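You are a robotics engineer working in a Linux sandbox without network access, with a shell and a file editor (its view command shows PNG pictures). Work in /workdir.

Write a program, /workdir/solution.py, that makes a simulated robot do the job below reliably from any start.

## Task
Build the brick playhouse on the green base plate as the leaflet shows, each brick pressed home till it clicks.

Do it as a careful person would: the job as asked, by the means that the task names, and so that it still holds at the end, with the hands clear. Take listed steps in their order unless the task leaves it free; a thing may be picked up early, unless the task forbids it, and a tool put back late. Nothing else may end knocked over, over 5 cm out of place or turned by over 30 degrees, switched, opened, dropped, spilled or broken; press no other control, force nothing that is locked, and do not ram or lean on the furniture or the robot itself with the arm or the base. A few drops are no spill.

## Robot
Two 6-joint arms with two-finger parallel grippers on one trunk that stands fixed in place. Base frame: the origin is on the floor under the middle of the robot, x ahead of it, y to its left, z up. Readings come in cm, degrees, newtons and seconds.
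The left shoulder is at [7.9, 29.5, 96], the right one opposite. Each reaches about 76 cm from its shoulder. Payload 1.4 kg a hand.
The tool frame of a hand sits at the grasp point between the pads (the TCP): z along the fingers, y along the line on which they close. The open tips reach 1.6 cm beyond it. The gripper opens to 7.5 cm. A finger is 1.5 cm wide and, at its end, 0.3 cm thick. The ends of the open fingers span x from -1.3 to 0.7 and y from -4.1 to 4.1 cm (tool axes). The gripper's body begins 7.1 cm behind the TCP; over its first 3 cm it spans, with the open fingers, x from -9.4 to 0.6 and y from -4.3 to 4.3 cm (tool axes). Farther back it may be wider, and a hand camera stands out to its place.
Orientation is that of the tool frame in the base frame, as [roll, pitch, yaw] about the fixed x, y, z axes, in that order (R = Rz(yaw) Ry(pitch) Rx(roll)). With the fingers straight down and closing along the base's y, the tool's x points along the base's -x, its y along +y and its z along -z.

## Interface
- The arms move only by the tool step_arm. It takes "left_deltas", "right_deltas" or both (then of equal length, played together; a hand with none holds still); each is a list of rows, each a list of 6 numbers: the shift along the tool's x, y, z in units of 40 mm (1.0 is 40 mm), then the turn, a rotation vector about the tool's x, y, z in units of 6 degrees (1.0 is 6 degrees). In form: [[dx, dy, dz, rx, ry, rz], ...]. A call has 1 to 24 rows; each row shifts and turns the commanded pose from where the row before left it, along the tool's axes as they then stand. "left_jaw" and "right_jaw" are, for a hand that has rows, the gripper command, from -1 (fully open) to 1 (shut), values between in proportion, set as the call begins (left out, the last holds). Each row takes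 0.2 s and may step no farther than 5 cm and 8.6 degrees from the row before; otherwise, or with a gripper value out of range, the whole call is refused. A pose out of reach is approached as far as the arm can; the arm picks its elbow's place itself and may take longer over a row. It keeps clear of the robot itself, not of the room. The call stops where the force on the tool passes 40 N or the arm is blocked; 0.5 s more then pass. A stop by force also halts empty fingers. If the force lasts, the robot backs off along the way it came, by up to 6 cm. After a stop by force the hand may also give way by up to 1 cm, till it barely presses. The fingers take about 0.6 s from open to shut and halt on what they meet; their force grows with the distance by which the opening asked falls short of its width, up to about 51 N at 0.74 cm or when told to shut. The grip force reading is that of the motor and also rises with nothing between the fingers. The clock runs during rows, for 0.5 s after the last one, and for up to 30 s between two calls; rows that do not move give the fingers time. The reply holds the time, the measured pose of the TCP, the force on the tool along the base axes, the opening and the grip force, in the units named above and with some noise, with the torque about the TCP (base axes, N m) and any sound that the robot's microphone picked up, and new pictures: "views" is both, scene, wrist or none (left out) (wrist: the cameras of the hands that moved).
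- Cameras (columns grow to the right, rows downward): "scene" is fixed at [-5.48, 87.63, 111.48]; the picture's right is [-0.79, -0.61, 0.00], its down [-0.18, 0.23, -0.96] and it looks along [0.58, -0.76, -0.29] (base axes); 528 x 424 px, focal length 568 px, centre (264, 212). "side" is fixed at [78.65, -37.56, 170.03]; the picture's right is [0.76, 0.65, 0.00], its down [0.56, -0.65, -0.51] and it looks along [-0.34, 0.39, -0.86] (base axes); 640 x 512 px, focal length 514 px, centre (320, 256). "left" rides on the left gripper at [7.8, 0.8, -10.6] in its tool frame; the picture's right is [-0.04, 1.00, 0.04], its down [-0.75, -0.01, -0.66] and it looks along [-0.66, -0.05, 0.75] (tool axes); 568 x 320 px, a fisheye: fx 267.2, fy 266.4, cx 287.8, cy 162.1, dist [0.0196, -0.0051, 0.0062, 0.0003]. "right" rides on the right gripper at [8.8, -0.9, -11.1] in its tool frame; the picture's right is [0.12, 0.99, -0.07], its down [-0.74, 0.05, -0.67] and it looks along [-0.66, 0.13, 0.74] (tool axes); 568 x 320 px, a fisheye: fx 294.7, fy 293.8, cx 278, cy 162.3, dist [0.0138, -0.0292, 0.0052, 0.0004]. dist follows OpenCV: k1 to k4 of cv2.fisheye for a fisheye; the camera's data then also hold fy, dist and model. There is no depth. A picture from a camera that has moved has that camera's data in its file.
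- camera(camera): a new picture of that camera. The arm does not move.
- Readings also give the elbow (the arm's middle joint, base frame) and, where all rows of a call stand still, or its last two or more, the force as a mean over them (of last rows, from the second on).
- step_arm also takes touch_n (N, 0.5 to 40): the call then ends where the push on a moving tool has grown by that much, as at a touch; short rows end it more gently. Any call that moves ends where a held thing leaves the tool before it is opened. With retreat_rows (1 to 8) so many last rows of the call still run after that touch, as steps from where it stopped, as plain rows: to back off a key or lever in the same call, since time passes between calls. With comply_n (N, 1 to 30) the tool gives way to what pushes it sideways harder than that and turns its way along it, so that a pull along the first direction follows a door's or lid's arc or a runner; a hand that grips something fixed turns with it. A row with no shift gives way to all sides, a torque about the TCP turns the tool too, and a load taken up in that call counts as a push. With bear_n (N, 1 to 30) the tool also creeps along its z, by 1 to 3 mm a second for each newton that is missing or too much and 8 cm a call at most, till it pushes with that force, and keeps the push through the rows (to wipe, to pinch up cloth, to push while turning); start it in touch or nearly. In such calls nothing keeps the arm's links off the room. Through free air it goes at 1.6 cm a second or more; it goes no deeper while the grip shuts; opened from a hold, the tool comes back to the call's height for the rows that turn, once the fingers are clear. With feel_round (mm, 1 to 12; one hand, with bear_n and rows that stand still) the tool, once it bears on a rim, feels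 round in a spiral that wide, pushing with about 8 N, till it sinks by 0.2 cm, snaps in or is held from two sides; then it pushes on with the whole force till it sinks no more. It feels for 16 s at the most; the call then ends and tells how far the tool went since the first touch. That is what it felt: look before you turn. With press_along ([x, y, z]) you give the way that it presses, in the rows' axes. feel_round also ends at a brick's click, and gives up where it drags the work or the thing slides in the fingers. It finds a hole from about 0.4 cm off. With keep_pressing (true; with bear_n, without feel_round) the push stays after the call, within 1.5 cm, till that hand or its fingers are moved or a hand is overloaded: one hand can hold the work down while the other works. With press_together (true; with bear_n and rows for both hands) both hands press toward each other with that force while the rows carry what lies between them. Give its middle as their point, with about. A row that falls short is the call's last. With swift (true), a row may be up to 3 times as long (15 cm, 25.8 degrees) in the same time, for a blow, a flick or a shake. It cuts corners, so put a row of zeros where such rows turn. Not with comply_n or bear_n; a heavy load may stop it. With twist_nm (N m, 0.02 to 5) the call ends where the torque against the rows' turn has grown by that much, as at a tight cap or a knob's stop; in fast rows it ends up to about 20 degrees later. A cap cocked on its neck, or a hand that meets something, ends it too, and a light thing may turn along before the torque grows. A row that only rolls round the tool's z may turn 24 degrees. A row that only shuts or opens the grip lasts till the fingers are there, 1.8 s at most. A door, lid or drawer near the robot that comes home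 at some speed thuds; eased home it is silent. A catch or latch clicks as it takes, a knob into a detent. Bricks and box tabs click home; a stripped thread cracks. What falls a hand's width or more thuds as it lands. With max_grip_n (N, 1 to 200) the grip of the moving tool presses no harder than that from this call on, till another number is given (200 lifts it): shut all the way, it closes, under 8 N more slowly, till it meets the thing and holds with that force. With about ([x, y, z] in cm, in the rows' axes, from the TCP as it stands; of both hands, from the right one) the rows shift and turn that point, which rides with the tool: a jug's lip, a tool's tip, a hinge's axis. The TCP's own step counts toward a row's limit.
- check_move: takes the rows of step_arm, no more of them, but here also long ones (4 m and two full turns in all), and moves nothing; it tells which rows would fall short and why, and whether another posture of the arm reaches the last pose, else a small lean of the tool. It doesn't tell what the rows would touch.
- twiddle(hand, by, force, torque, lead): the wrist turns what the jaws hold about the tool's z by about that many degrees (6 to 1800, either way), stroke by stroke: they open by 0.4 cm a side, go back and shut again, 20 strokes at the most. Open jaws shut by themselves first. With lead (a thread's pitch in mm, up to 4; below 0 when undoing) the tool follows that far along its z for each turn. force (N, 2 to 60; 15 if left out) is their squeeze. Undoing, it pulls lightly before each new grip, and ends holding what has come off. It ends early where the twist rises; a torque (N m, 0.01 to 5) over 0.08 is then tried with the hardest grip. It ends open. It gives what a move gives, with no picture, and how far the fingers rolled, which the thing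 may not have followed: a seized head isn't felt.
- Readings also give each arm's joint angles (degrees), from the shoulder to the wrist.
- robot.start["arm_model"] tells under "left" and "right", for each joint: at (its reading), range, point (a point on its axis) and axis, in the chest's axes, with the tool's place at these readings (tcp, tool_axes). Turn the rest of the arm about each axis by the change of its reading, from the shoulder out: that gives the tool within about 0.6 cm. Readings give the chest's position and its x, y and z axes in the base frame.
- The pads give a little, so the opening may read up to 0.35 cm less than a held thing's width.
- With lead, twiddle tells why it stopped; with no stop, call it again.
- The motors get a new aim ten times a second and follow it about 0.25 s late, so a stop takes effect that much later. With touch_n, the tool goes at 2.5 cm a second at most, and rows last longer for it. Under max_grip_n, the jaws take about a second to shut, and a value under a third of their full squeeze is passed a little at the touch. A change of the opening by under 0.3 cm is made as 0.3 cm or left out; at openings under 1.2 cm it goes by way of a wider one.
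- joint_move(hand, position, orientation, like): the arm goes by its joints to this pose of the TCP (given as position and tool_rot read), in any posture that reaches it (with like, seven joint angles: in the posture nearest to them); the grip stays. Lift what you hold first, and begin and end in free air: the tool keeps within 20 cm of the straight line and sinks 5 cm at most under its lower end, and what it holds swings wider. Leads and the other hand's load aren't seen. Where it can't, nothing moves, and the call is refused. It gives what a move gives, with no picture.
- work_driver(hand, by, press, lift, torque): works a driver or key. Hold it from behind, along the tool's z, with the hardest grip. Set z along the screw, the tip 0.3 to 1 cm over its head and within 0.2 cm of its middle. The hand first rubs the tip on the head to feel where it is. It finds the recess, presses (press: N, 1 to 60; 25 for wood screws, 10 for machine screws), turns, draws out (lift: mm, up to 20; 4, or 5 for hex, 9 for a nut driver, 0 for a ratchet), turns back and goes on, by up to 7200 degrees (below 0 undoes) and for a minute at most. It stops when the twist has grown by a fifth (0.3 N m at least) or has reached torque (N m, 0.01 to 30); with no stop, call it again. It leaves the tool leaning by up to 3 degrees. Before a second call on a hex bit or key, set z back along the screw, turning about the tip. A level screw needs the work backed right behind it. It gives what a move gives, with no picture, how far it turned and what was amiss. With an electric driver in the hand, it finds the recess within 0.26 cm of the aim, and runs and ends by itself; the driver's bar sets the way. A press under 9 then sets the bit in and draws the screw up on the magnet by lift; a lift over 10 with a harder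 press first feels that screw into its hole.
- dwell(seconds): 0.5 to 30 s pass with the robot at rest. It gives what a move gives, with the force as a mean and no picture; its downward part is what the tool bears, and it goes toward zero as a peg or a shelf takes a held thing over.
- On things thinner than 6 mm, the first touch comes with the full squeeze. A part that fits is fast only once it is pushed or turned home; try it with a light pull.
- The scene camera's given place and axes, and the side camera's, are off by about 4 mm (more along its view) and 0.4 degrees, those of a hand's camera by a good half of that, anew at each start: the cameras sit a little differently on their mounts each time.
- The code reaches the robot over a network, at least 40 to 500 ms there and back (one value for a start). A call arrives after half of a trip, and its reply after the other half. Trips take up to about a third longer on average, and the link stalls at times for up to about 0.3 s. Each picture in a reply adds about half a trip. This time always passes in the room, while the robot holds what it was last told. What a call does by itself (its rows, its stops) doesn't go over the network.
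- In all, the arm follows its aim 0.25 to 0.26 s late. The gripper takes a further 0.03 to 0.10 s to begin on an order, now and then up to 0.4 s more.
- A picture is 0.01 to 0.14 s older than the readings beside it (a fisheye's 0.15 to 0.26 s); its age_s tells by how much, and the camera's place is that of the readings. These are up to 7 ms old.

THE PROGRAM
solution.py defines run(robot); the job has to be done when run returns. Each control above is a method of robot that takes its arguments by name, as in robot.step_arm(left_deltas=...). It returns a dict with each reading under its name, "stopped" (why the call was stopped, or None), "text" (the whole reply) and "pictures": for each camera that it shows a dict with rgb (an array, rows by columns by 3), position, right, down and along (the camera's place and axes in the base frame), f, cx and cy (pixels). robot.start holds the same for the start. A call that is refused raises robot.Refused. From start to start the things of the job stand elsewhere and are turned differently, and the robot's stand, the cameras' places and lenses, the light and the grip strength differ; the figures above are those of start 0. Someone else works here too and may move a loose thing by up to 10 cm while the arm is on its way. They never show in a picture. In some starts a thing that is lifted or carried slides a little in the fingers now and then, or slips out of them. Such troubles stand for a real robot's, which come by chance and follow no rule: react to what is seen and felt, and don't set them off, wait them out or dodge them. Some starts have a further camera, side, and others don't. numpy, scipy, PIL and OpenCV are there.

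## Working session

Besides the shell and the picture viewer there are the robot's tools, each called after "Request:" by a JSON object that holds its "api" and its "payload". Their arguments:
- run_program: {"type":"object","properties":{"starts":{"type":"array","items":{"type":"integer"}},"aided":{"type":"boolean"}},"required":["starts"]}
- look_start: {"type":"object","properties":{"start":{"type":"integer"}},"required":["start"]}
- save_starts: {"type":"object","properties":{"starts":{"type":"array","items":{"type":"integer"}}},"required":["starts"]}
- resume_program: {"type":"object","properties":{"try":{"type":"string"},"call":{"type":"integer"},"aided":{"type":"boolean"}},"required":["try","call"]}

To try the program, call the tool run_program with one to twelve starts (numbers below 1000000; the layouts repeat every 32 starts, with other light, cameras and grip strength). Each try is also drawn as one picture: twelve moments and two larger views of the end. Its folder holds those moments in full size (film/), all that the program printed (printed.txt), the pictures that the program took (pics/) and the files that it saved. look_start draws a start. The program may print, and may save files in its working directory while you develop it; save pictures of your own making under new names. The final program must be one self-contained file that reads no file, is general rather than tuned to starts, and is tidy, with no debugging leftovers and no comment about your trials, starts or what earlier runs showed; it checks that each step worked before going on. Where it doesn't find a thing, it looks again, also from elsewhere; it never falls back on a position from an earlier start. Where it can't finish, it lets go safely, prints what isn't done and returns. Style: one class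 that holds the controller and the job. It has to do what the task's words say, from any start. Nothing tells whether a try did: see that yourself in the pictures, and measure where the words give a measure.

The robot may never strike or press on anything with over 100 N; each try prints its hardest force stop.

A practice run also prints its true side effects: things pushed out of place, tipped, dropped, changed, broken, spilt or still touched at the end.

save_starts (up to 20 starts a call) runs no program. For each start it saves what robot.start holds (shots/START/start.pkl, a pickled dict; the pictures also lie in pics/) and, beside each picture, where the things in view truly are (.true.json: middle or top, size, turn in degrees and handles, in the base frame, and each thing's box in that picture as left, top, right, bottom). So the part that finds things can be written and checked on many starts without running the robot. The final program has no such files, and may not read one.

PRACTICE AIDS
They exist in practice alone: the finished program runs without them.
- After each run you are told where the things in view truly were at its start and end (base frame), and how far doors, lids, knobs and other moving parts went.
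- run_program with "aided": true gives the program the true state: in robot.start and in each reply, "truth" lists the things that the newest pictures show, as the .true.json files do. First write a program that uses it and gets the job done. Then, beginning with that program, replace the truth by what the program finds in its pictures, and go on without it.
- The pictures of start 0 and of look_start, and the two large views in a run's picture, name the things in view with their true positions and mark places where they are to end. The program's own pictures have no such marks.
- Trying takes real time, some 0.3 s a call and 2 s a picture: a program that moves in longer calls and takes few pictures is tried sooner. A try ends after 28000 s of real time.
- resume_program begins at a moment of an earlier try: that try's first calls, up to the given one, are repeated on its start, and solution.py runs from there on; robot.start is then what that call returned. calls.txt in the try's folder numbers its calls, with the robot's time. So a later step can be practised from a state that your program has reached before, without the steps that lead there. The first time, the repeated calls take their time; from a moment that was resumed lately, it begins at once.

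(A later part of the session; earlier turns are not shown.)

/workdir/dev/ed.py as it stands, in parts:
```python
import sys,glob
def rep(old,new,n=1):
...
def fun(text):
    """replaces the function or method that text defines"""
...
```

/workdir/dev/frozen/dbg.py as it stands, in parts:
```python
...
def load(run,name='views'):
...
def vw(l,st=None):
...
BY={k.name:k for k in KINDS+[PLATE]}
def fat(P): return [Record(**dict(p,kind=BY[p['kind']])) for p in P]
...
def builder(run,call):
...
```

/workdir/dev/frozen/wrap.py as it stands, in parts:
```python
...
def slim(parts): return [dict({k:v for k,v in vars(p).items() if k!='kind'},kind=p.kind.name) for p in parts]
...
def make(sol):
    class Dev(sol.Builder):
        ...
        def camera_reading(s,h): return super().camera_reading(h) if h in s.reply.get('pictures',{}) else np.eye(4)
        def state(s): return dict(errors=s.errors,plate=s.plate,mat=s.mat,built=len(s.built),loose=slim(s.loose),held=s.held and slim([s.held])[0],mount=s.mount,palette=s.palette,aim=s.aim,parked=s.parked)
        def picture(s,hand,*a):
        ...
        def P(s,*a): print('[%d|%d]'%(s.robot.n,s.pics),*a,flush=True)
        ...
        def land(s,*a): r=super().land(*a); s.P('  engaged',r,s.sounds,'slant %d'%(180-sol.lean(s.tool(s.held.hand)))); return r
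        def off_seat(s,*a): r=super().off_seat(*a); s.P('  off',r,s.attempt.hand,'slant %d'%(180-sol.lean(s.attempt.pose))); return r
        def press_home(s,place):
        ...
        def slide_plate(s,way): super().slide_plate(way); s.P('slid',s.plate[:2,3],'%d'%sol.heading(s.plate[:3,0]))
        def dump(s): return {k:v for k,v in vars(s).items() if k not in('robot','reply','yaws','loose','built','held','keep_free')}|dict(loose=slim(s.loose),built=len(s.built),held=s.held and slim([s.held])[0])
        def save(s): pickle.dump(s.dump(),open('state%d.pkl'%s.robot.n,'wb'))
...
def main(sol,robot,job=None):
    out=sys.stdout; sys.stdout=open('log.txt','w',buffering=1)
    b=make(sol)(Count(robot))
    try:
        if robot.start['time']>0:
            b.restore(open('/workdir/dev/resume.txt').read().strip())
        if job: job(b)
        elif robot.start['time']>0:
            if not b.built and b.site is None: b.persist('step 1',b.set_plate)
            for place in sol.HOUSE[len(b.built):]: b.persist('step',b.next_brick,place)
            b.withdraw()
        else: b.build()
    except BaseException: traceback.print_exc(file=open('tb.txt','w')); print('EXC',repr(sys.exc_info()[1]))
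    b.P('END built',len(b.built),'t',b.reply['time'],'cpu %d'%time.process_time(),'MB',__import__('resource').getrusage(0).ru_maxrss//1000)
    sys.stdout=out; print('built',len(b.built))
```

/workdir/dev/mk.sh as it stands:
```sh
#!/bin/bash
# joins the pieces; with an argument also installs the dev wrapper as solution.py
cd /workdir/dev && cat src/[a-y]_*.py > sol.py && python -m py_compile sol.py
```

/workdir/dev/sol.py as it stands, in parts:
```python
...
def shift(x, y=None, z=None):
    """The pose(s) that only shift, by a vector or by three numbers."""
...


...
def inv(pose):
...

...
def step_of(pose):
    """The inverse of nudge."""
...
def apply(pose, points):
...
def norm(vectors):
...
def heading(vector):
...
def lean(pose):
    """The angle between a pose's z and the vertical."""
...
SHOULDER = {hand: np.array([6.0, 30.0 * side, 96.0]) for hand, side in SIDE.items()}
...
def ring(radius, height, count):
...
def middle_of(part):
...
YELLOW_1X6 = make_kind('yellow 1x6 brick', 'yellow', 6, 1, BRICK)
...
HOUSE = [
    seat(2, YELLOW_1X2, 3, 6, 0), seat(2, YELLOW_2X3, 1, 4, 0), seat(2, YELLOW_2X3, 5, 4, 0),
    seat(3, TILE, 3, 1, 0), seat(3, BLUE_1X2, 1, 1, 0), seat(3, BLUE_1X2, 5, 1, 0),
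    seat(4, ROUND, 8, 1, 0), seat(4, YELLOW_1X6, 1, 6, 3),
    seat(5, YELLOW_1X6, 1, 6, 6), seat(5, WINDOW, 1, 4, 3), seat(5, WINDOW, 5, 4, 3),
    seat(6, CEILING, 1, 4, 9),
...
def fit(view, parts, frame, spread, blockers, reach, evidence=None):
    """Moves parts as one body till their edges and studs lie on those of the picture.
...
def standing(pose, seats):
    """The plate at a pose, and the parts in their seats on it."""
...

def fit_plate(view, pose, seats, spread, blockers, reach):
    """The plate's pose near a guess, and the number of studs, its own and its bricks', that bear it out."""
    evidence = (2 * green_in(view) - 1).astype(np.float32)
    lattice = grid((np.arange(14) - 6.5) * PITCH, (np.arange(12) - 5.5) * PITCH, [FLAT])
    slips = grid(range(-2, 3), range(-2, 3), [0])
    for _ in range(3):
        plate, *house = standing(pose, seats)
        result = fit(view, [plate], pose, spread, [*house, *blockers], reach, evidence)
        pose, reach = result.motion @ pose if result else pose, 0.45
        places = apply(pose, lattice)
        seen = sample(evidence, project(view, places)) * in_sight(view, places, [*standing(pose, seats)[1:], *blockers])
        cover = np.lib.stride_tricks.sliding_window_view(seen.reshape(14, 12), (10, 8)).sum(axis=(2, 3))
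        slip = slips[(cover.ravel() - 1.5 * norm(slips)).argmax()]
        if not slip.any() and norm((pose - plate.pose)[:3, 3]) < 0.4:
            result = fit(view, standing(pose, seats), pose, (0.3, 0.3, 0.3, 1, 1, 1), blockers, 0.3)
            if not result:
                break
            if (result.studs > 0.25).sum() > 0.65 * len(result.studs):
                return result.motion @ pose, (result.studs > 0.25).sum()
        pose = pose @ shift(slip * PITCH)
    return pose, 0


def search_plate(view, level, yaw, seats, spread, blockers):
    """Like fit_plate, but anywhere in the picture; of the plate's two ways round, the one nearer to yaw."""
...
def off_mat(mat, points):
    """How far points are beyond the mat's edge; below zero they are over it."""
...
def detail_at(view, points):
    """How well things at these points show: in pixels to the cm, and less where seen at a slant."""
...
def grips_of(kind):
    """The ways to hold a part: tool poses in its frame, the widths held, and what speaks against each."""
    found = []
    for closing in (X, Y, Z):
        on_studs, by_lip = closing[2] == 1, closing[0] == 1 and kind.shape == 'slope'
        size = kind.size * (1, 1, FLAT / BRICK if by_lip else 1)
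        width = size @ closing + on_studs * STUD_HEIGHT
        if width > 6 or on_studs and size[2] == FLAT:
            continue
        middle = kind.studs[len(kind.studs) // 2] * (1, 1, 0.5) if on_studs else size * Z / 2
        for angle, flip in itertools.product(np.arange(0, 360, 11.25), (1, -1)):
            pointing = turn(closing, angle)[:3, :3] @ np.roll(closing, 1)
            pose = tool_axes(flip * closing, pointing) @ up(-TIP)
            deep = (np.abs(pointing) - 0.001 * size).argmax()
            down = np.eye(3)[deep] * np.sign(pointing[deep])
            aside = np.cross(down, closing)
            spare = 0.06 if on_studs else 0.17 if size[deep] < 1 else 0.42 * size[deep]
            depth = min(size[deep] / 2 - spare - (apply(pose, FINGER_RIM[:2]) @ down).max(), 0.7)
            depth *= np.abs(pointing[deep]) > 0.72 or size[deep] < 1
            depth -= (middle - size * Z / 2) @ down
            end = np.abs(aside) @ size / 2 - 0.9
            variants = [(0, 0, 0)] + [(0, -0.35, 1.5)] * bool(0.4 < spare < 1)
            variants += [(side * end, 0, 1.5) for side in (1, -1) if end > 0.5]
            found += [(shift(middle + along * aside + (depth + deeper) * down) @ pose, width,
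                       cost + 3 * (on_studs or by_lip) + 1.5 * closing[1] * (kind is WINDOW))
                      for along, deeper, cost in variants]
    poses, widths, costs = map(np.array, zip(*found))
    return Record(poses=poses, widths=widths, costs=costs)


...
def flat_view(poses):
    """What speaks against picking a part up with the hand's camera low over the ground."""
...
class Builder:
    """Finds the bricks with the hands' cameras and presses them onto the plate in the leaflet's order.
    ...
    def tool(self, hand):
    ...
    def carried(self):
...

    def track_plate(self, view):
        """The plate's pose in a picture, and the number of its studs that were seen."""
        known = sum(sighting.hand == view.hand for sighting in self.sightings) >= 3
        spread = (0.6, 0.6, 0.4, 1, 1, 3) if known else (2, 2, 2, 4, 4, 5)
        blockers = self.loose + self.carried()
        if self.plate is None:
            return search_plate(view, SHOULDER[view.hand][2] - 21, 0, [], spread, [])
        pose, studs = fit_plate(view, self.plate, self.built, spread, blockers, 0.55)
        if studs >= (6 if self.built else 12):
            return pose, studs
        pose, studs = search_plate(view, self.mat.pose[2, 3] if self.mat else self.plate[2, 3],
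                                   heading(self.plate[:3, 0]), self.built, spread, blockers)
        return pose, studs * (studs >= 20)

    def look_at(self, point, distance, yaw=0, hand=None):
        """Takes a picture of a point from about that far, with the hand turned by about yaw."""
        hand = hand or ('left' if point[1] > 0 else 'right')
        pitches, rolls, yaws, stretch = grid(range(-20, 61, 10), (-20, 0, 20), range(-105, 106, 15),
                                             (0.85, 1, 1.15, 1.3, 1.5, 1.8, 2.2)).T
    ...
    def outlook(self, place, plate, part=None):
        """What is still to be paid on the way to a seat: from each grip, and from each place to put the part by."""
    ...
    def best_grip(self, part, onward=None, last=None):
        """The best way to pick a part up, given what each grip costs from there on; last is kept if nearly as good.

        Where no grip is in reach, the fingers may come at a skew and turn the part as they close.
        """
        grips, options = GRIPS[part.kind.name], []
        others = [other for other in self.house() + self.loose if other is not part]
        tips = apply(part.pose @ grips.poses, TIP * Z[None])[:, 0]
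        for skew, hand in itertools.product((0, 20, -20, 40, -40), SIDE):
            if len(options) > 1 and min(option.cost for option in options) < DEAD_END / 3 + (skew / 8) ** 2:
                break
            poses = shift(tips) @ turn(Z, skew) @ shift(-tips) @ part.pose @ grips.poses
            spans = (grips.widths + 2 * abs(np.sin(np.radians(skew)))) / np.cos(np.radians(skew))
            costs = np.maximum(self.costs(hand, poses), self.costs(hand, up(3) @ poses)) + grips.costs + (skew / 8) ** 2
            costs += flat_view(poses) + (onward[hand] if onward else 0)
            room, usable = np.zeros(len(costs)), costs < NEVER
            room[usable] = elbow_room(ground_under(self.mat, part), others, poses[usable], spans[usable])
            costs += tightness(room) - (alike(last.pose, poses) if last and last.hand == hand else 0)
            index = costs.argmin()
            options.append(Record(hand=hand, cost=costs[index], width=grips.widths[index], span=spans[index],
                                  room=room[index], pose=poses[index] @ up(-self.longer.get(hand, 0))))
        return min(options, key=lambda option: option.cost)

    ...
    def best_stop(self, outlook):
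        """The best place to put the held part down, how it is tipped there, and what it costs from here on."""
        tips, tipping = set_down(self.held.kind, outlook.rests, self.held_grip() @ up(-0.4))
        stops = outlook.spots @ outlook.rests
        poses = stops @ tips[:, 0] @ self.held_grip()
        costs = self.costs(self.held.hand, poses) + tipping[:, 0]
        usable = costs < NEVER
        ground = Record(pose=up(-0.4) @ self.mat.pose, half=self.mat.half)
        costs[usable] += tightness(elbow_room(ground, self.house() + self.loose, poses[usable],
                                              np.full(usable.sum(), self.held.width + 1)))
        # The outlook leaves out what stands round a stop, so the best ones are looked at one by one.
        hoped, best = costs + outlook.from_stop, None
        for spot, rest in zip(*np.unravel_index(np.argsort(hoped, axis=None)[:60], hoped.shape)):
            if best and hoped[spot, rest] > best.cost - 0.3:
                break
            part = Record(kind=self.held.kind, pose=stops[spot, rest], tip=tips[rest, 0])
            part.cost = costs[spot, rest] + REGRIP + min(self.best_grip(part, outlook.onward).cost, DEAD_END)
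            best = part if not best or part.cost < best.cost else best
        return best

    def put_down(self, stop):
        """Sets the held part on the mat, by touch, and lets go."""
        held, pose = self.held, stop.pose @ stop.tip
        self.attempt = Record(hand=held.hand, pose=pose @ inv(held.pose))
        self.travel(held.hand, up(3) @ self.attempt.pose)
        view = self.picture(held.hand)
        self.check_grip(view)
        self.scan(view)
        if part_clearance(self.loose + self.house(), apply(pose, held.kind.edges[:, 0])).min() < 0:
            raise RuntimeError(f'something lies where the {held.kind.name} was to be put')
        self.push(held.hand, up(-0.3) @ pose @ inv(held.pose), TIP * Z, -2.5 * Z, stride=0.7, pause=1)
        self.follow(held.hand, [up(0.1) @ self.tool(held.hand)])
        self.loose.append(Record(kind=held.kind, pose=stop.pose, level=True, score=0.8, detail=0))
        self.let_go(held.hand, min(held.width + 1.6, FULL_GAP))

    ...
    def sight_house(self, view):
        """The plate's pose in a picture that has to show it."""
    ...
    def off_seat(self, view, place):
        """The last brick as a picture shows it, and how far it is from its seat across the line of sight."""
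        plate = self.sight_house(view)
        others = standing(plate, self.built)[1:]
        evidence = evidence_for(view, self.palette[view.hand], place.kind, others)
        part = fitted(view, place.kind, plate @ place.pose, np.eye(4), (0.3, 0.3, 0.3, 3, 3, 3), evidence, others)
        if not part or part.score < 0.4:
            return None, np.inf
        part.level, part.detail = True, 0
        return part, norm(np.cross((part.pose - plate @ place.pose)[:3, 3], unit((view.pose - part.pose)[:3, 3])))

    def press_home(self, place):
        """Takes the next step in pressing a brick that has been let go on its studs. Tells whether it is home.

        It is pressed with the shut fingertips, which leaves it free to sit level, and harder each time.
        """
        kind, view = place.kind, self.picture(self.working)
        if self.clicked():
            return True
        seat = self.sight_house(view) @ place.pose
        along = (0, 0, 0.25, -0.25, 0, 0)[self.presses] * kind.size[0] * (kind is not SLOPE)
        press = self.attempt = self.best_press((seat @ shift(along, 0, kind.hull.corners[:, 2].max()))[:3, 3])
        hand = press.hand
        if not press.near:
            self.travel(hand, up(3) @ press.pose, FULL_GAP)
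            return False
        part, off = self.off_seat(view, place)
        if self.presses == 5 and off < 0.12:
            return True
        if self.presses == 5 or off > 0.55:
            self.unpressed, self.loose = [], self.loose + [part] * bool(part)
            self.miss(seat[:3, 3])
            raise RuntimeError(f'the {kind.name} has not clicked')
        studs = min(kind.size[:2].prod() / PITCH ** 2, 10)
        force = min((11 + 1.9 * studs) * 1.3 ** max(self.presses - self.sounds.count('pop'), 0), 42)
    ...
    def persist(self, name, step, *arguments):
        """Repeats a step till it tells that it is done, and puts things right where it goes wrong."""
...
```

```bash
cd /workdir/dev && python - <<'E'
from ed import *
rep('''def fit_plate(view, pose, seats, spread, blockers, reach):
    """The plate's pose near a guess, and the number of studs, its own and its bricks', that bear it out."""
''','''def fit_house(view, poses, seats, blockers, reaches):
    """The plate's pose near one of some guesses, and the number of studs, its own and its bricks', that bear it out."""
    found = [(0, poses[0], 0)]
    for pose in poses:
        for reach in reaches:
            result = fit(view, standing(pose, seats), pose, (reach, reach, 0.3, 1, 1, 4 * reach), blockers, reach)
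            pose = result.motion @ pose if result else pose
        if result and (result.studs > 0.25).sum() > 0.65 * len(result.studs):
            found.append((result.outline.sum() + 4 * result.studs.sum(), pose, (result.studs > 0.25).sum()))
    return max(found, key=lambda entry: entry[0])[1:]


def fit_plate(view, pose, seats, spread, blockers, reach):
    """Like fit_house, from a rough guess: the plate's green tells which of its studs is which."""
''')
rep('''            result = fit(view, standing(pose, seats), pose, (0.3, 0.3, 0.3, 1, 1, 1), blockers, 0.3)
            if not result:
                break
            if (result.studs > 0.25).sum() > 0.65 * len(result.studs):
                return result.motion @ pose, (result.studs > 0.25).sum()
''','''            found = fit_house(view, [pose], seats, blockers, [0.3])
            if found[1]:
                return found
''')
fun('''
    def track_plate(self, view):
        """The plate's pose in a picture, and the number of its studs that were seen."""
        known = sum(sighting.hand == view.hand for sighting in self.sightings) >= 3
        spread = (0.6, 0.6, 0.4, 1, 1, 3) if known else (2, 2, 2, 4, 4, 5)
        if self.plate is None:
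            return search_plate(view, SHOULDER[view.hand][2] - 21, 0, [], spread, [])
        blockers, enough = self.loose + self.carried() + standing(self.plate, self.unpressed)[1:], 6 if self.built else 12
        pose, studs = fit_plate(view, self.plate, self.built, spread, blockers, 0.55)
        if studs < enough and self.built and detail_at(view, self.plate[:3, 3]) > 7:
            guesses = shift(np.vstack([0 * Z, ring(0.7, 0, 6)])) @ self.plate
            pose, studs = fit_house(view, guesses, self.built, blockers, (0.5, 0.3))
        if studs >= enough:
            return pose, studs
        pose, studs = search_plate(view, self.mat.pose[2, 3] if self.mat else self.plate[2, 3],
                                   heading(self.plate[:3, 0]), self.built, spread, blockers)
        return pose, studs * (studs >= 20)
''')
E
sh mk.sh; cat > /tmp/t7.py <<'E'
import sys; sys.path.insert(0,'/workdir/dev')
from dbg import *
ims=[]
for d in sorted(glob.glob('/workdir/runs/02[45]_*')):
    r=d.split('/')[-1]; L=load(r)
    for l in L:
        st=l['before']
        if l['studs'] or l['plate'] is None or st['built']<1: continue
        v=vw(l); near=norm((v.tool-l['plate']@HOUSE[min(st['built'],17)].pose)[:3,3])<9
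        n=st['built']-(near and not st['held'])
        b=Record(sightings=[Record(hand=v.hand)]*3,plate=st['plate'],mat=st['mat'],loose=fat(st['loose']),built=HOUSE[:n],unpressed=HOUSE[n:st['built']],carried=lambda:[Record(kind=BY[st['held']['kind']],pose=v.tool@st['held']['pose'])] if st['held'] else [])
        p,s=Builder.track_plate(b,v)
        nxt=next((m['plate'] for m in L[l['i']+1:] if m['studs']>20),st['plate'])
        if s or near: print(r,l['i'],st['built'],near,bool(st['held']),s,s and step_of(inv(st['plate'])@p),step_of(inv(st['plate'])@nxt)[[0,1,5]])
E
python /tmp/t7.py
```

```text
024_start101 48 4 False True 6 [ 0.24  0.17 -0.09 -0.07 -0.35  0.17] [ 0.24 -0.11 -0.15]
024_start101 106 11 False False 7 [ 1.5   0.11 -0.23  0.31 -0.2  -0.15] [ 0.03 -0.04 -0.19]
024_start113 61 4 False False 8 [-1.39 -0.14 -0.59 -2.66 -1.25 -3.24] [-0.1   0.03  0.02]
024_start125 82 5 True True 48 [ 0.02  0.45 -0.39  1.16 -0.23 -0.1 ] [-0.07  0.04  0.16]
024_start125 128 11 False True 6 [ 0.16 -0.14 -0.08 -0.41 -0.24  0.41] [-0.04  0.05 -0.06]
024_start125 138 12 False False 6 [-0.18 -0.08  0.05 -0.16  0.57  0.27] [ 0.05 -0.07  0.01]
025_start128 201 15 True False 0 0 [-0.11  0.02 -0.03]
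025_start128 213 15 True True 15 [-0.25  0.45 -0.61  0.35  0.06 -0.67] [0. 0. 0.]
025_start128 227 15 True False 0 0 [ 0.08 -0.21  0.29]
025_start128 228 15 True False 16 [0.13 0.2  0.39 0.17 0.16 0.75] [ 0.08 -0.21  0.29]
025_start128 251 15 True True 18 [ 0.9  -0.12  0.15  0.1  -0.01 -1.47] [0. 0. 0.]
025_start129 141 16 True False 0 0 [ 2.31  0.33 -4.44]
025_start130 155 11 True False 31 [ 0.47 -0.59  0.21 -0.28 -0.17  0.1 ] [0. 0. 0.]
025_start130 180 14 False False 8 [ 1.15  2.92 -0.39  1.31  0.9  -2.1 ] [-0.23  0.17 -0.17]
025_start130 215 16 True True 22 [-0.7   0.61  0.02  0.36  0.2  -0.32] [-0.32  0.82  0.07]
025_start135 136 12 False False 20 [ 1.65 -0.36  0.17 -0.01 -0.2   0.11] [ 0.03 -0.09 -0.01]
025_start136 87 6 False True 40 [ 0.97 -0.31 -0.27  0.41  0.13  0.47] [0. 0. 0.]
025_start145 119 10 False False 27 [ 0.16  0.02 -0.21 -0.15  0.36  0.12] [0.11 0.07 0.  ]
025_start145 120 10 False True 32 [ 0.13  0.07 -0.21 -0.13  0.29  0.15] [0.11 0.07 0.  ]
025_start146 139 16 True False 32 [ 0.36 -0.33  0.6   0.03 -0.13 -0.11] [0. 0. 0.]
025_start146 148 16 False True 6 [-0.19  0.08  0.07 -0.44  1.01 -0.28] [ 0.02  0.   -0.08]
025_start147 85 8 False False 19 [-0.18  1.96 -0.5   0.49 -0.6  -0.4 ] [0. 0. 0.]
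025_start147 100 8 False False 8 [-0.44  2.21 -0.35  1.25 -0.33 -0.21] [0. 0. 0.]
025_start154 164 16 False True 15 [-0.69  0.12 -0.32  0.43  1.87 -1.17] [-0.17 -0.14 -0.35]
025_start156 111 10 True True 33 [-0.15  0.46 -0.46  1.5   0.16  0.25] [-0.14 -0.18 -0.18]
```

```bash
cd /workdir/dev && python - <<'E'
from ed import *
rep("self.built and detail_at(view, self.plate[:3, 3]) > 7:","self.built and norm((view.tool - self.plate)[:2, 3]) < 8.5:")
rep("""        plate = self.sight_house(view)
        others = standing(plate, self.built)[1:]
""","""        plate = view.pose @ view.plate
        others = standing(plate, self.built)[1:]
""")
rep("seat = self.sight_house(view) @ place.pose","seat = view.pose @ view.plate @ place.pose")
rep("""        if self.presses == 5 or off > 0.55:
""","""        if self.presses == 5 or off > 0.55:
            self.sight_house(view)
""")
E
sh mk.sh; cat > /tmp/t10.py <<'E'
import sys; sys.path.insert(0,'/workdir/dev')
from dbg import *
r='025_start147'; L=load(r); b=builder(r,244); b.unpressed=[]; place=HOUSE[8]
for i in range(83,100,2):
    st=L[i]['before']; b.loose=fat(st['loose']); b.errors=st['errors']; b.mat=st['mat']
    for part in [p for p in b.loose if p.kind is YELLOW_1X6]:
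        o=b.outlook(place,b.plate,part); g=b.best_grip(part,o.onward); G=inv(part.pose)@g.pose
        print(i,middle_of(part),'sc %.2f'%part.score,'zrow',part.pose[2,:3],'lvl',part.level,'offmat %.1f'%off_mat(b.mat,middle_of(part)),'low %.2f'%(apply(part.pose,part.kind.hull.corners)[:,2].min()-b.mat.pose[2,3]),'|',g.hand,'%.1f'%g.cost,'w',round(g.width,2),'sl %d'%((180-lean(g.pose))*np.sign(g.pose[2,0])),'room %.2f'%g.room,G[:3,3])
print(part.pose, b.mat.pose,b.mat.half)
E
python /tmp/t10.py; ./pv 025_start147:83,84,85,86,88,89 z=1.1 after
```

```text
83 [ 31.98 -23.25  74.13] sc 0.76 zrow [ 0.   -1.   -0.01] lvl False offmat 1.0 low -1.19 | left 24.0 w 2.34 sl -33 room 1.14 [ 5.45 -0.71  1.17]
87 [ 32.   -23.39  74.51] sc 0.73 zrow [-0.04 -1.    0.04] lvl False offmat 1.0 low -1.05 | left 24.6 w 2.34 sl -36 room 1.01 [ 5.45 -0.71  1.17]
89 [ 32.67 -23.34  74.93] sc 0.64 zrow [-0.04 -1.    0.03] lvl False offmat 0.3 low -0.61 | right 19.5 w 2.34 sl 31 room 1.55 [-0.15 -0.99  1.17]
91 [ 32.04 -23.44  74.51] sc 0.74 zrow [ 0.02 -1.    0.01] lvl False offmat 0.9 low -0.93 | right 22.0 w 2.34 sl 32 room 0.93 [ 5.65 -0.99  1.17]
93 [ 31.58 -22.68  74.91] sc 0.66 zrow [ 0.01 -0.96 -0.26] lvl False offmat 1.3 low -0.70 | left 26.4 w 2.34 sl -47 room 0.42 [-4.05 -0.95  1.17]
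95 [ 31.75 -23.04  74.05] sc 0.73 zrow [-0.01 -1.    0.02] lvl False offmat 1.2 low -1.38 | right 20.8 w 2.34 sl 34 room 0.50 [ 1.75 -0.99  1.17]
97 [ 31.62 -22.74  74.9 ] sc 0.64 zrow [ 0.01 -0.96 -0.28] lvl False offmat 1.3 low -0.73 | left 27.3 w 2.34 sl -47 room 0.23 [-4.05 -0.95  1.17]
99 [ 31.78 -23.05  74.  ] sc 0.77 zrow [-0.05 -1.   -0.04] lvl False offmat 1.2 low -1.64 | left 23.7 w 2.34 sl -36 room 0.56 [ 1.55 -0.71  1.17]
[[ -0.48   0.06  -0.88  32.62]
 [  0.88  -0.03  -0.48 -22.59]
 [ -0.05  -1.    -0.04  74.04]
 [  0.     0.     0.     1.  ]] [[ 0.99 -0.1   0.   46.5 ]
 [ 0.1   0.99  0.    9.62]
 [ 0.    0.    1.   74.55]
 [ 0.    0.    0.    1.  ]] [16.78 41.75]
```

View /workdir/v/a.png

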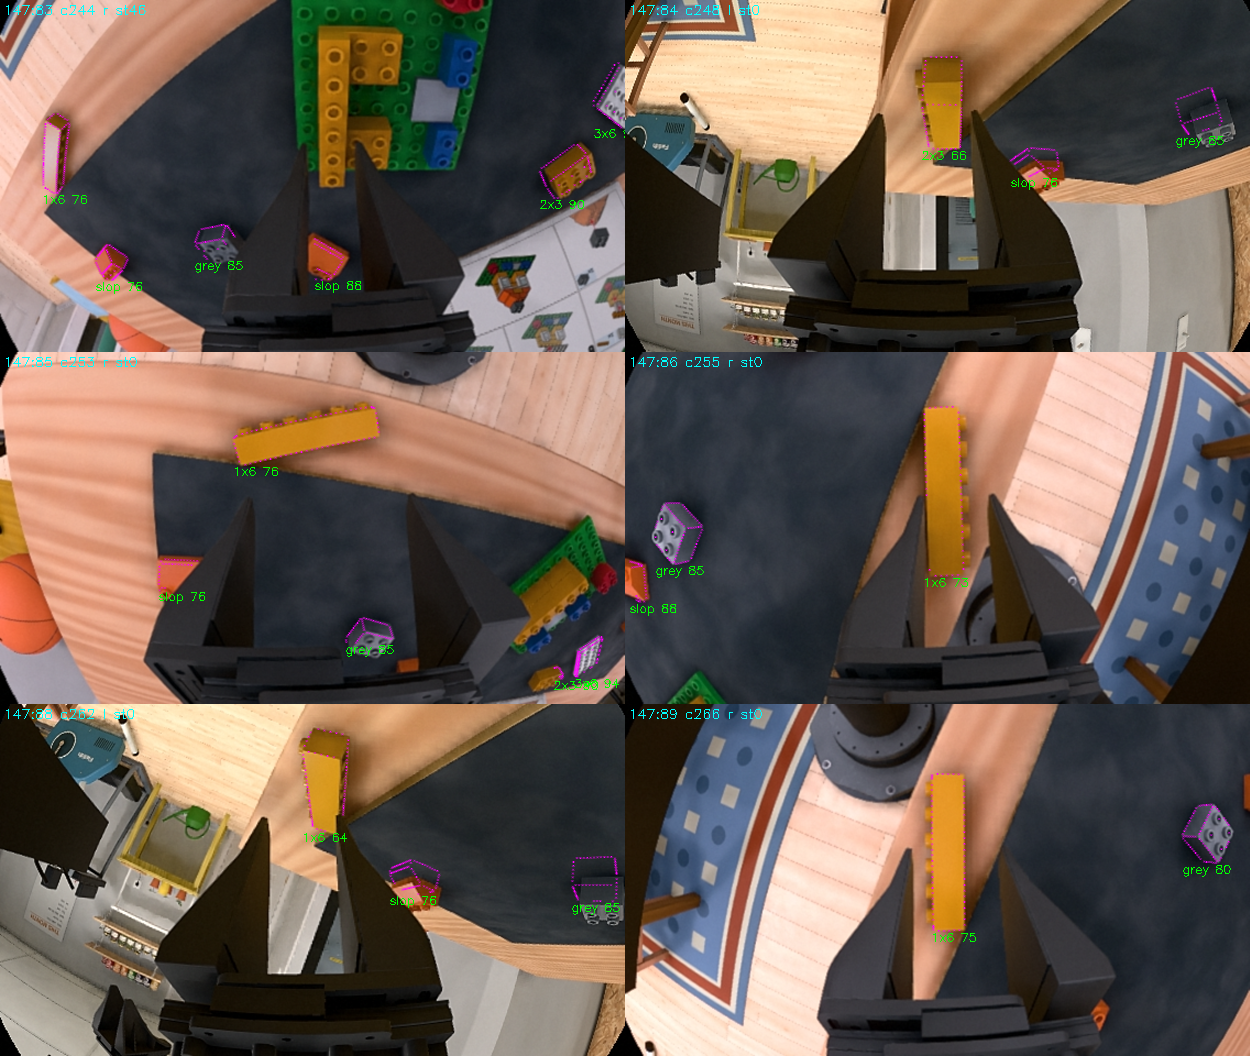

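```bash
cd /workdir/dev && python - <<'E'
from ed import *
rep("costs += flat_view(poses) + (onward[hand] if onward else 0)","costs += flat_view(poses) * (1 if part.level else 3) + (onward[hand] if onward else 0)")
rep("part = Record(kind=self.held.kind, pose=stops[spot, rest], tip=tips[rest, 0])","part = Record(kind=self.held.kind, pose=stops[spot, rest], level=True, score=0.8, detail=0, tip=tips[rest, 0])")
rep("self.loose.append(Record(kind=held.kind, pose=stop.pose, level=True, score=0.8, detail=0))","self.loose.append(stop)")
E
sh mk.sh; python /tmp/t10.py | head -8; grep -n "best_grip" src/p_site.py; sed -n 175,230p src/e_bricks.py; cat src/p_site.py
```

```text
83 [ 31.98 -23.25  74.13] sc 0.76 zrow [ 0.   -1.   -0.01] lvl False offmat 1.0 low -1.19 | right 27.2 w 2.34 sl 0 room 1.46 [ 4.7  -1.01  1.17]
87 [ 32.   -23.39  74.51] sc 0.73 zrow [-0.04 -1.    0.04] lvl False offmat 1.0 low -1.05 | right 27.2 w 2.34 sl -3 room 1.35 [ 4.7  -1.01  1.17]
89 [ 32.67 -23.34  74.93] sc 0.64 zrow [-0.04 -1.    0.03] lvl False offmat 0.3 low -0.61 | right 19.5 w 2.34 sl 31 room 1.55 [-0.15 -0.99  1.17]
91 [ 32.04 -23.44  74.51] sc 0.74 zrow [ 0.02 -1.    0.01] lvl False offmat 0.9 low -0.93 | right 22.0 w 2.34 sl 32 room 0.93 [ 5.65 -0.99  1.17]
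93 [ 31.58 -22.68  74.91] sc 0.66 zrow [ 0.01 -0.96 -0.26] lvl False offmat 1.3 low -0.70 | left 34.5 w 2.34 sl -47 room 0.42 [-4.05 -0.95  1.17]
95 [ 31.75 -23.04  74.05] sc 0.73 zrow [-0.01 -1.    0.02] lvl False offmat 1.2 low -1.38 | right 20.8 w 2.34 sl 34 room 0.50 [ 1.75 -0.99  1.17]
97 [ 31.62 -22.74  74.9 ] sc 0.64 zrow [ 0.01 -0.96 -0.28] lvl False offmat 1.3 low -0.73 | left 35.3 w 2.34 sl -47 room 0.23 [-4.05 -0.95  1.17]
99 [ 31.78 -23.05  74.  ] sc 0.77 zrow [-0.05 -1.   -0.04] lvl False offmat 1.2 low -1.64 | right 27.3 w 2.34 sl -3 room 1.25 [ 4.7  -1.01  1.17]
47:        costs += blocking @ [REGRIP + self.best_grip(part).cost for part in self.loose]
70:                                key=lambda part: self.best_grip(part).cost), self.site)
    wanted &= off_leaflet(mat, places) > 1
    free = view.open & (off_leaflet(mat, places) > -0.5)

    def claim(part):
        free[cv2.dilate(silhouette(view, part).view(np.uint8), np.ones((3, 3))) > 0] = False

    def admit(part, least):
        if part and part.score > least:
            claim(part)
            rivals = [other for other in kept if part_clearance([other], middle_of(part)) < 0.3]
            apart = part_clearance(fixed[1:], middle_of(part)) > 0.2
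            if apart and part.seen > 0.5 and all(part.score > rival.score for rival in rivals):
                kept[:] = [other for other in kept if not any(other is rival for rival in rivals)] + [part]

    fixed = house + carried
    for part in fixed[1:]:
        claim(part)
    for old in sorted(known, key=lambda part: -pixels_per_cm(view, middle_of(part))):
        seen = in_sight(view, apply(old.pose, old.kind.edges[:, 0]), fixed + kept, 0).mean()
        detail = detail_at(view, middle_of(old)) * seen ** 2
        if seen > 0.6 and detail > min(0.8 * old.detail, 10):
            new = refine(view, old.kind, old.pose, old.level, colours[old.kind.colour] * free, fixed + kept, 2)
            if not new or new.score < (0.76 if detail < 1.4 * old.detail else 0.86):
                unsure.append(new)
                continue
            old = new
        kept.append(old)
        claim(old)
    for colour in sorted({kind.colour for kind in kinds}, reverse=True):
        tried = np.zeros_like(free)
        for _ in range(8):
            mask = cv2.morphologyEx(((colours[colour] > 0) & free).view(np.uint8), cv2.MORPH_CLOSE, np.ones((3, 3)))
            depth = cv2.distanceTransform(mask, cv2.DIST_L2, 3) / scales * (wanted & ~tried)
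            _, deepest, _, pixel = cv2.minMaxLoc(depth)
            if deepest < 0.5:
                break
            family = ('yellow', 'orange') if colour in ('yellow', 'orange') else (colour,)
            part = identify(view, pixel, {name: colours[name] * free for name in family},
                            [kind for kind in kinds if kind.colour in family], mat, house, fixed + kept)
            tried |= norm(places - places[pixel[::-1]]) < 2.5
            admit(part, 0.5)
    for part in unsure:
        admit(part, 0.62)
    return kept

    # ------------------------------------------------------------ where to build

    def site_costs(self, sites):
        """What it would cost to build the house with the plate at each of these poses."""
        pitches = turn(Z, [[0], [180]]) @ turn(Y, np.array([-34, -22, -11, 0, 11, 22, 34]))
        grips = pitches.reshape(-1, 4, 4) @ FINGERS_DOWN @ up(-TIP)
        tips = np.array([shift(HOUSE[n].pose[:3, 3] + rise * Z)
                         for n, rise in ((1, 0.5), (4, 2), (6, 2), (2, 0.5), (13, 4), (14, 4), (17, 4))])
        fetching = []
        for hand in SIDE:
            seats = 2 * self.costs(hand, sites[:, None, None] @ tips[:, None] @ grips).min(axis=2)
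            away = np.array([norm((middle_of(part) - SHOULDER[hand])[:2]) for part in self.loose])
            fetching.append(np.minimum(seats, 60)[..., None] + (REGRIP + 1) * np.clip((away - 48) / 10, 0, 1))
        return np.min(fetching, axis=0).mean(axis=1).sum(axis=1)

    def slides_to(self, sites):
        """The plate's poses on the way to each site, either way round, and which loose bricks lie in that way."""
        shares = np.linspace(0, 1, 9)
        angles = (heading(sites[:, :3, 0]) - heading(self.plate[:3, 0]) + 90) % 180 - 90
        ways = (shift((sites - self.plate)[:, None, :3, 3] * (1, 1, 0) * shares[:, None]) @ self.plate
                @ turn(Z, np.outer(angles, shares)))
        room = [outside(PLATE.body, apply(inv(ways), apply(part.pose, part.kind.edges[::5, 0])) * (1, 1, 0)).min(axis=2)
                for part in self.loose]
        return ways, (np.reshape(room, (-1, len(sites), 9)) < 0.5 + 0.9 * shares ** 2)[..., 1:].any(axis=2).T

    def best_pinch(self, way):
        """The best hand and grip on the plate's studs for sliding it along a way, and their cost."""
        grips, options = plate_grips(), []
        for hand in SIDE:
            costs = self.costs(hand, np.array([way[0], up(3) @ way[0], way[4], way[-1]])[:, None] @ grips).sum(axis=0) / 2
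            usable = costs < NEVER / 2
            room = part_clearance(self.loose, apply(way[::4, None] @ grips[usable], hand_points(6, 2)))
            costs[usable] += tightness(room.min(axis=(0, 2), initial=3) - 0.5)
            costs += norm(grips[:, :2, 3]) / 20
            options.append(Record(hand=hand, grip=grips[costs.argmin()], cost=costs.min()))
        return min(options, key=lambda option: option.cost)

    def choose_site(self):
        """Where to build: where the plate lies, unless the arms reach another place on the mat much better."""
        depth, width = self.mat.half
        spots = apply(self.mat.pose, grid(np.arange(7 - depth, depth - 7, 2.5), np.arange(-16, 17, 4), [0]))
        sites = (shift(spots)[:, None] @ turn(Z, heading(self.mat.pose[:3, 0]) + np.arange(0, 360, 18))).reshape(-1, 4, 4)
        sites = sites[off_mat(self.mat, apply(sites, PLATE.body.corners)).max(axis=1) < -0.5]
        ways, blocking = self.slides_to(sites)
        costs = self.site_costs(sites) + SLIDE + norm((sites - self.plate)[:, :2, 3]) / 5
        costs += blocking @ [REGRIP + self.best_grip(part).cost for part in self.loose]
        here = self.plate @ turn(Z, [0, 180])
        best = min(zip(self.site_costs(here), here), key=lambda option: option[0])
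        for index in np.argsort(costs)[:40]:
            if costs[index] < best[0] - 1:
                option = costs[index] + self.best_pinch(ways[index]).cost, sites[index]
                best = min(best, option, key=lambda option: option[0])
        return best[1]

    def set_plate(self):
        """Takes the next step in bringing the plate to a good site. Tells whether it is there."""
        if self.site is None:
            self.site = self.choose_site()
        (way,), (blocking,) = self.slides_to(self.site[None])
        self.keep_free = [Record(kind=PLATE, pose=pose) for pose in way]
        if self.held:
            self.put_by(self.site)
        elif norm((way[-1] - way[0])[:2, 3]) < 2.5 and way[-1, :3, 0] @ way[0, :3, 0] > 0.97:
            self.keep_free = []
            self.plate = self.plate @ turn(Z, 180 * (self.plate[:3, 0] @ self.site[:3, 0] < 0))
            return True
        elif blocking.any():
            self.move_aside(min(itertools.compress(self.loose, blocking),
                                key=lambda part: self.best_grip(part).cost), self.site)
        else:
            self.slide_plate(way)
        return False

    def slide_plate(self, way):
        """Pinches a line of the plate's studs and leads it along a way."""
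        pinch = self.best_pinch(way)
        if pinch.cost > DEAD_END:
            self.site = None
            raise RuntimeError('there is no way to grip the base plate')
        hand, grip, width = pinch.hand, pinch.grip, 3 * PITCH + 2 * STUD_RADIUS
        self.attempt = Record(hand=hand, pose=way[0] @ grip)
        self.travel(hand, up(2.5) @ way[0] @ grip, width + 0.33)
        plate = self.sight_house(self.picture(hand))
        if not alike(plate, way[0]):
            self.site = None
            raise RuntimeError('the base plate has been moved')
        self.settle(hand, up(0.9) @ plate @ grip, 0.07, 0.25)
        self.touches += 1
        self.push(hand, self.leading(hand, plate @ grip), TIP * Z, np.outer((0, -3), Z), stride=0.4)
        self.play(hand, [], gap=width - 1, pause=2)
        if abs(self.gap(hand) - width + 0.1) < 0.3:
            self.push(hand, way[1:] @ inv(way[0]) @ self.tool(hand), TIP * Z, -3 * Z, stride=1, pause=1)
        self.follow(hand, [self.tool(hand)])
        self.plate = way[norm((way @ grip - self.tool(hand))[:, :2, 3]).argmin()]
        self.let_go(hand, self.gap(hand) + 0.42)
        self.scan(self.look_at(self.plate[:3, 3], 24, hand=hand))
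        if alike(self.plate, way[0]):
            raise RuntimeError('the base plate has not come along')
```

```bash
cd /workdir/dev && python - <<'E'
from ed import *
rep("""            end = np.abs(aside) @ size / 2 - 0.9
            variants = [(0, 0, 0)] + [(0, -0.35, 1.5)] * bool(0.4 < spare < 1)
            variants += [(side * end, 0, 1.5) for side in (1, -1) if end > 0.5]
""","""            end = np.abs(aside) @ size / 2 - 0.9
            others = np.unique((kind.studs - middle) @ aside) if on_studs else (end, -end)
            variants = [(0, 0, 0)] + [(0, -0.35, 1.5)] * bool(0.4 < spare < 1)
            variants += [(along, 0, 1.5) for along in others if abs(along) > 0.5]
""")
s=open('wrap.py').read()
s=s.replace("built=len(s.built),loose=slim(s.loose),held=s.held and slim([s.held])[0],mount","built=len(s.built+s.unpressed),loose=slim(s.loose),held=s.held and slim([s.held])[0],mount")
s=s.replace("s.P('  off',r,s.attempt.hand","s.P('  off %.2f'%r[1],r[0] and (r[0].pose-a[0].pose@a[0].plate@a[1].pose)[:3,3],s.attempt.hand")
s=s.replace("'loose','built','held','keep_free')}","'loose','built','held','keep_free','unpressed')}")
s=s.replace("b.persist('step',b.next_brick,place)","b.persist('step',b.next_brick,place); b.built.append(b.unpressed.pop())")
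s=s.replace("MAXT=6","MAXT=9")
open('wrap.py','w').write(s)
E
sh mk.sh; python /tmp/t10.py | head -3; python -m pyflakes sol.py 2>&1 | head; cat go.sh; cat ../sm; cd .. && sh dev/go.sh
```

```text
83 [ 31.98 -23.25  74.13] sc 0.76 zrow [ 0.   -1.   -0.01] lvl False offmat 1.0 low -1.19 | right 21.6 w 2.34 sl 33 room 0.95 [ 3.35 -0.99  1.17]
87 [ 32.   -23.39  74.51] sc 0.73 zrow [-0.04 -1.    0.04] lvl False offmat 1.0 low -1.05 | right 27.2 w 2.34 sl -3 room 1.43 [ 4.   -1.01  1.17]
89 [ 32.67 -23.34  74.93] sc 0.64 zrow [-0.04 -1.    0.03] lvl False offmat 0.3 low -0.61 | right 19.5 w 2.34 sl 31 room 1.55 [-0.15 -0.99  1.17]
python3.13: No module named pyflakes
#!/bin/bash
# freezes the present source for a run
cd /workdir/dev && sh mk.sh && mkdir -p frozen && cp sol.py wrap.py dbg.py frozen/ && sed -i "s#sys.path.insert(0,'/workdir/dev')#pass#" frozen/dbg.py && rm -f STOP && cat > /workdir/solution.py <<'F'
import sys; sys.path.insert(0,'/workdir/dev/frozen')
import sol, wrap
def run(robot):
    wrap.main(sol, robot)
F
#!/usr/bin/env python3
"""sm runglob: one line per seat"""
import sys,glob,re
for d in sorted(glob.glob(f'/workdir/runs/{sys.argv[1]}')):
    try: T=open(d+'/log.txt').read()
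    except OSError: continue
    print('##',d.split('/')[-1],*re.findall(r'survey (\{.*\})',T)); out=[]
    for blk in re.split(r'(?m)^(?=\[\d+\|\d+\] ===)',T)[1:]:
        m=re.match(r'\[(\d+)\|(\d+)\] === (\d+)',blk); s=''; tr=[]
        for l in blk.split('\n'):
            for k,c in (('] pick','p'),('put down','D'),('seat [','.'),('engaged','E'),('heard click','c'),('heard pop','!'),('slid','S'),('stopped','#'),('thud','T')):
                if k in l: s+=c
            if 'trying again' in l or 'EXC' in l or 'letting go' in l or 'Giving' in l: s+='?'; tr.append(l.split(': ',1)[-1].replace('; trying again','').replace('the ','')[:75])
            if 'HOME' in l and int(l.split()[-1])>0: s+='h%s'%l.split()[-1]
        if len(sys.argv)>2 or tr or s.count('.')>9 or s.count('p')>2 or re.search('h[3-9]|T|#',s): out.append(f'{m[3]}@{m[1]}:{s}'+(' <'+'|'.join(dict.fromkeys(tr))[:260]+'>' if tr else ''))
    print('  '.join(out)); print(T.strip().split('\n')[-1])
```

```bash
cd /workdir/dev && cat > lint.py <<'E'
import ast,builtins,re,symtable,sys
src=open(sys.argv[1] if len(sys.argv)>1 else '/workdir/dev/sol.py').read(); top=symtable.symtable(src,'s','exec')
G={s.get_name() for s in top.get_symbols() if s.is_assigned() or s.is_imported() or s.is_namespace()}
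def walk(t):
    for s in t.get_symbols():
        if s.is_global() and s.is_referenced() and s.get_name() not in G and not hasattr(builtins,s.get_name()): print('undefined',t.get_name(),s.get_name())
        if t.get_type()=='function' and s.is_local() and not s.is_referenced() and s.get_name() not in('_','self') and not any(s.get_name() in c.get_identifiers() for c in t.get_children()): print('unused local',t.get_name(),s.get_name())
    for c in t.get_children(): walk(c)
walk(top)
for n in G|set(re.findall(r'def (\w+)',src)):
    if len(re.findall(r'\b%s\b'%n,src))<2 and n not in('run','__init__'): print('unused',n)
T=ast.parse(src); st={n.attr for n in ast.walk(T) if isinstance(n,ast.Attribute) and isinstance(n.ctx,ast.Store) and getattr(n.value,'id','')=='self'}|set(re.findall(r'    def (\w+)',src))
print('attrs',{n.attr for n in ast.walk(T) if isinstance(n,ast.Attribute) and getattr(n.value,'id','')=='self'}-st,'long',sum(len(l)>124 for l in src.split('\n')),'lines',src.count('\n'))
E
python lint.py; free -m | head -2
```

```text
unused local arm_errors guess
unused local genexpr .0
unused local genexpr name
unused local finger_shapes gap
unused local genexpr .0
unused local genexpr .0
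unused local fit blockers
unused local genexpr .0
unused local genexpr .0
unused local genexpr .0
unused local genexpr own
unused local supports downhill
unused local fitted to_eye
unused local genexpr .0
unused local identify level
unused local identify gains
unused local genexpr .0
unused local genexpr .0
unused local genexpr .0
unused local genexpr .0
unused local genexpr .0
unused local genexpr .0
unused local genexpr .0
unused local grips_of depth
unused local set_down kind
unused local genexpr .0
unused local push point
unused local push forces
unused local genexpr .0
unused local genexpr .0
unused local genexpr .0
unused local sure least
unused local look_further colours
unused local genexpr .0
unused local genexpr .0
unused local genexpr .0
unused local genexpr .0
unused local free_spots leaving
unused local genexpr .0
unused local genexpr .0
unused local genexpr .0
unused local genexpr .0
unused local pick_up looks
unused local genexpr .0
unused local genexpr .0
unused local genexpr .0
unused local genexpr .0
unused local genexpr .0
unused local choose_site width
unused local genexpr .0
attrs set() long 4 lines 1984
               total        used        free      shared  buff/cache   available
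Mem:            3984         387        2851          13         989        3597
```

```bash
cd /workdir/dev && sed -i "/unused local/d" lint.py && python lint.py
```

```text
attrs set() long 4 lines 1984
```

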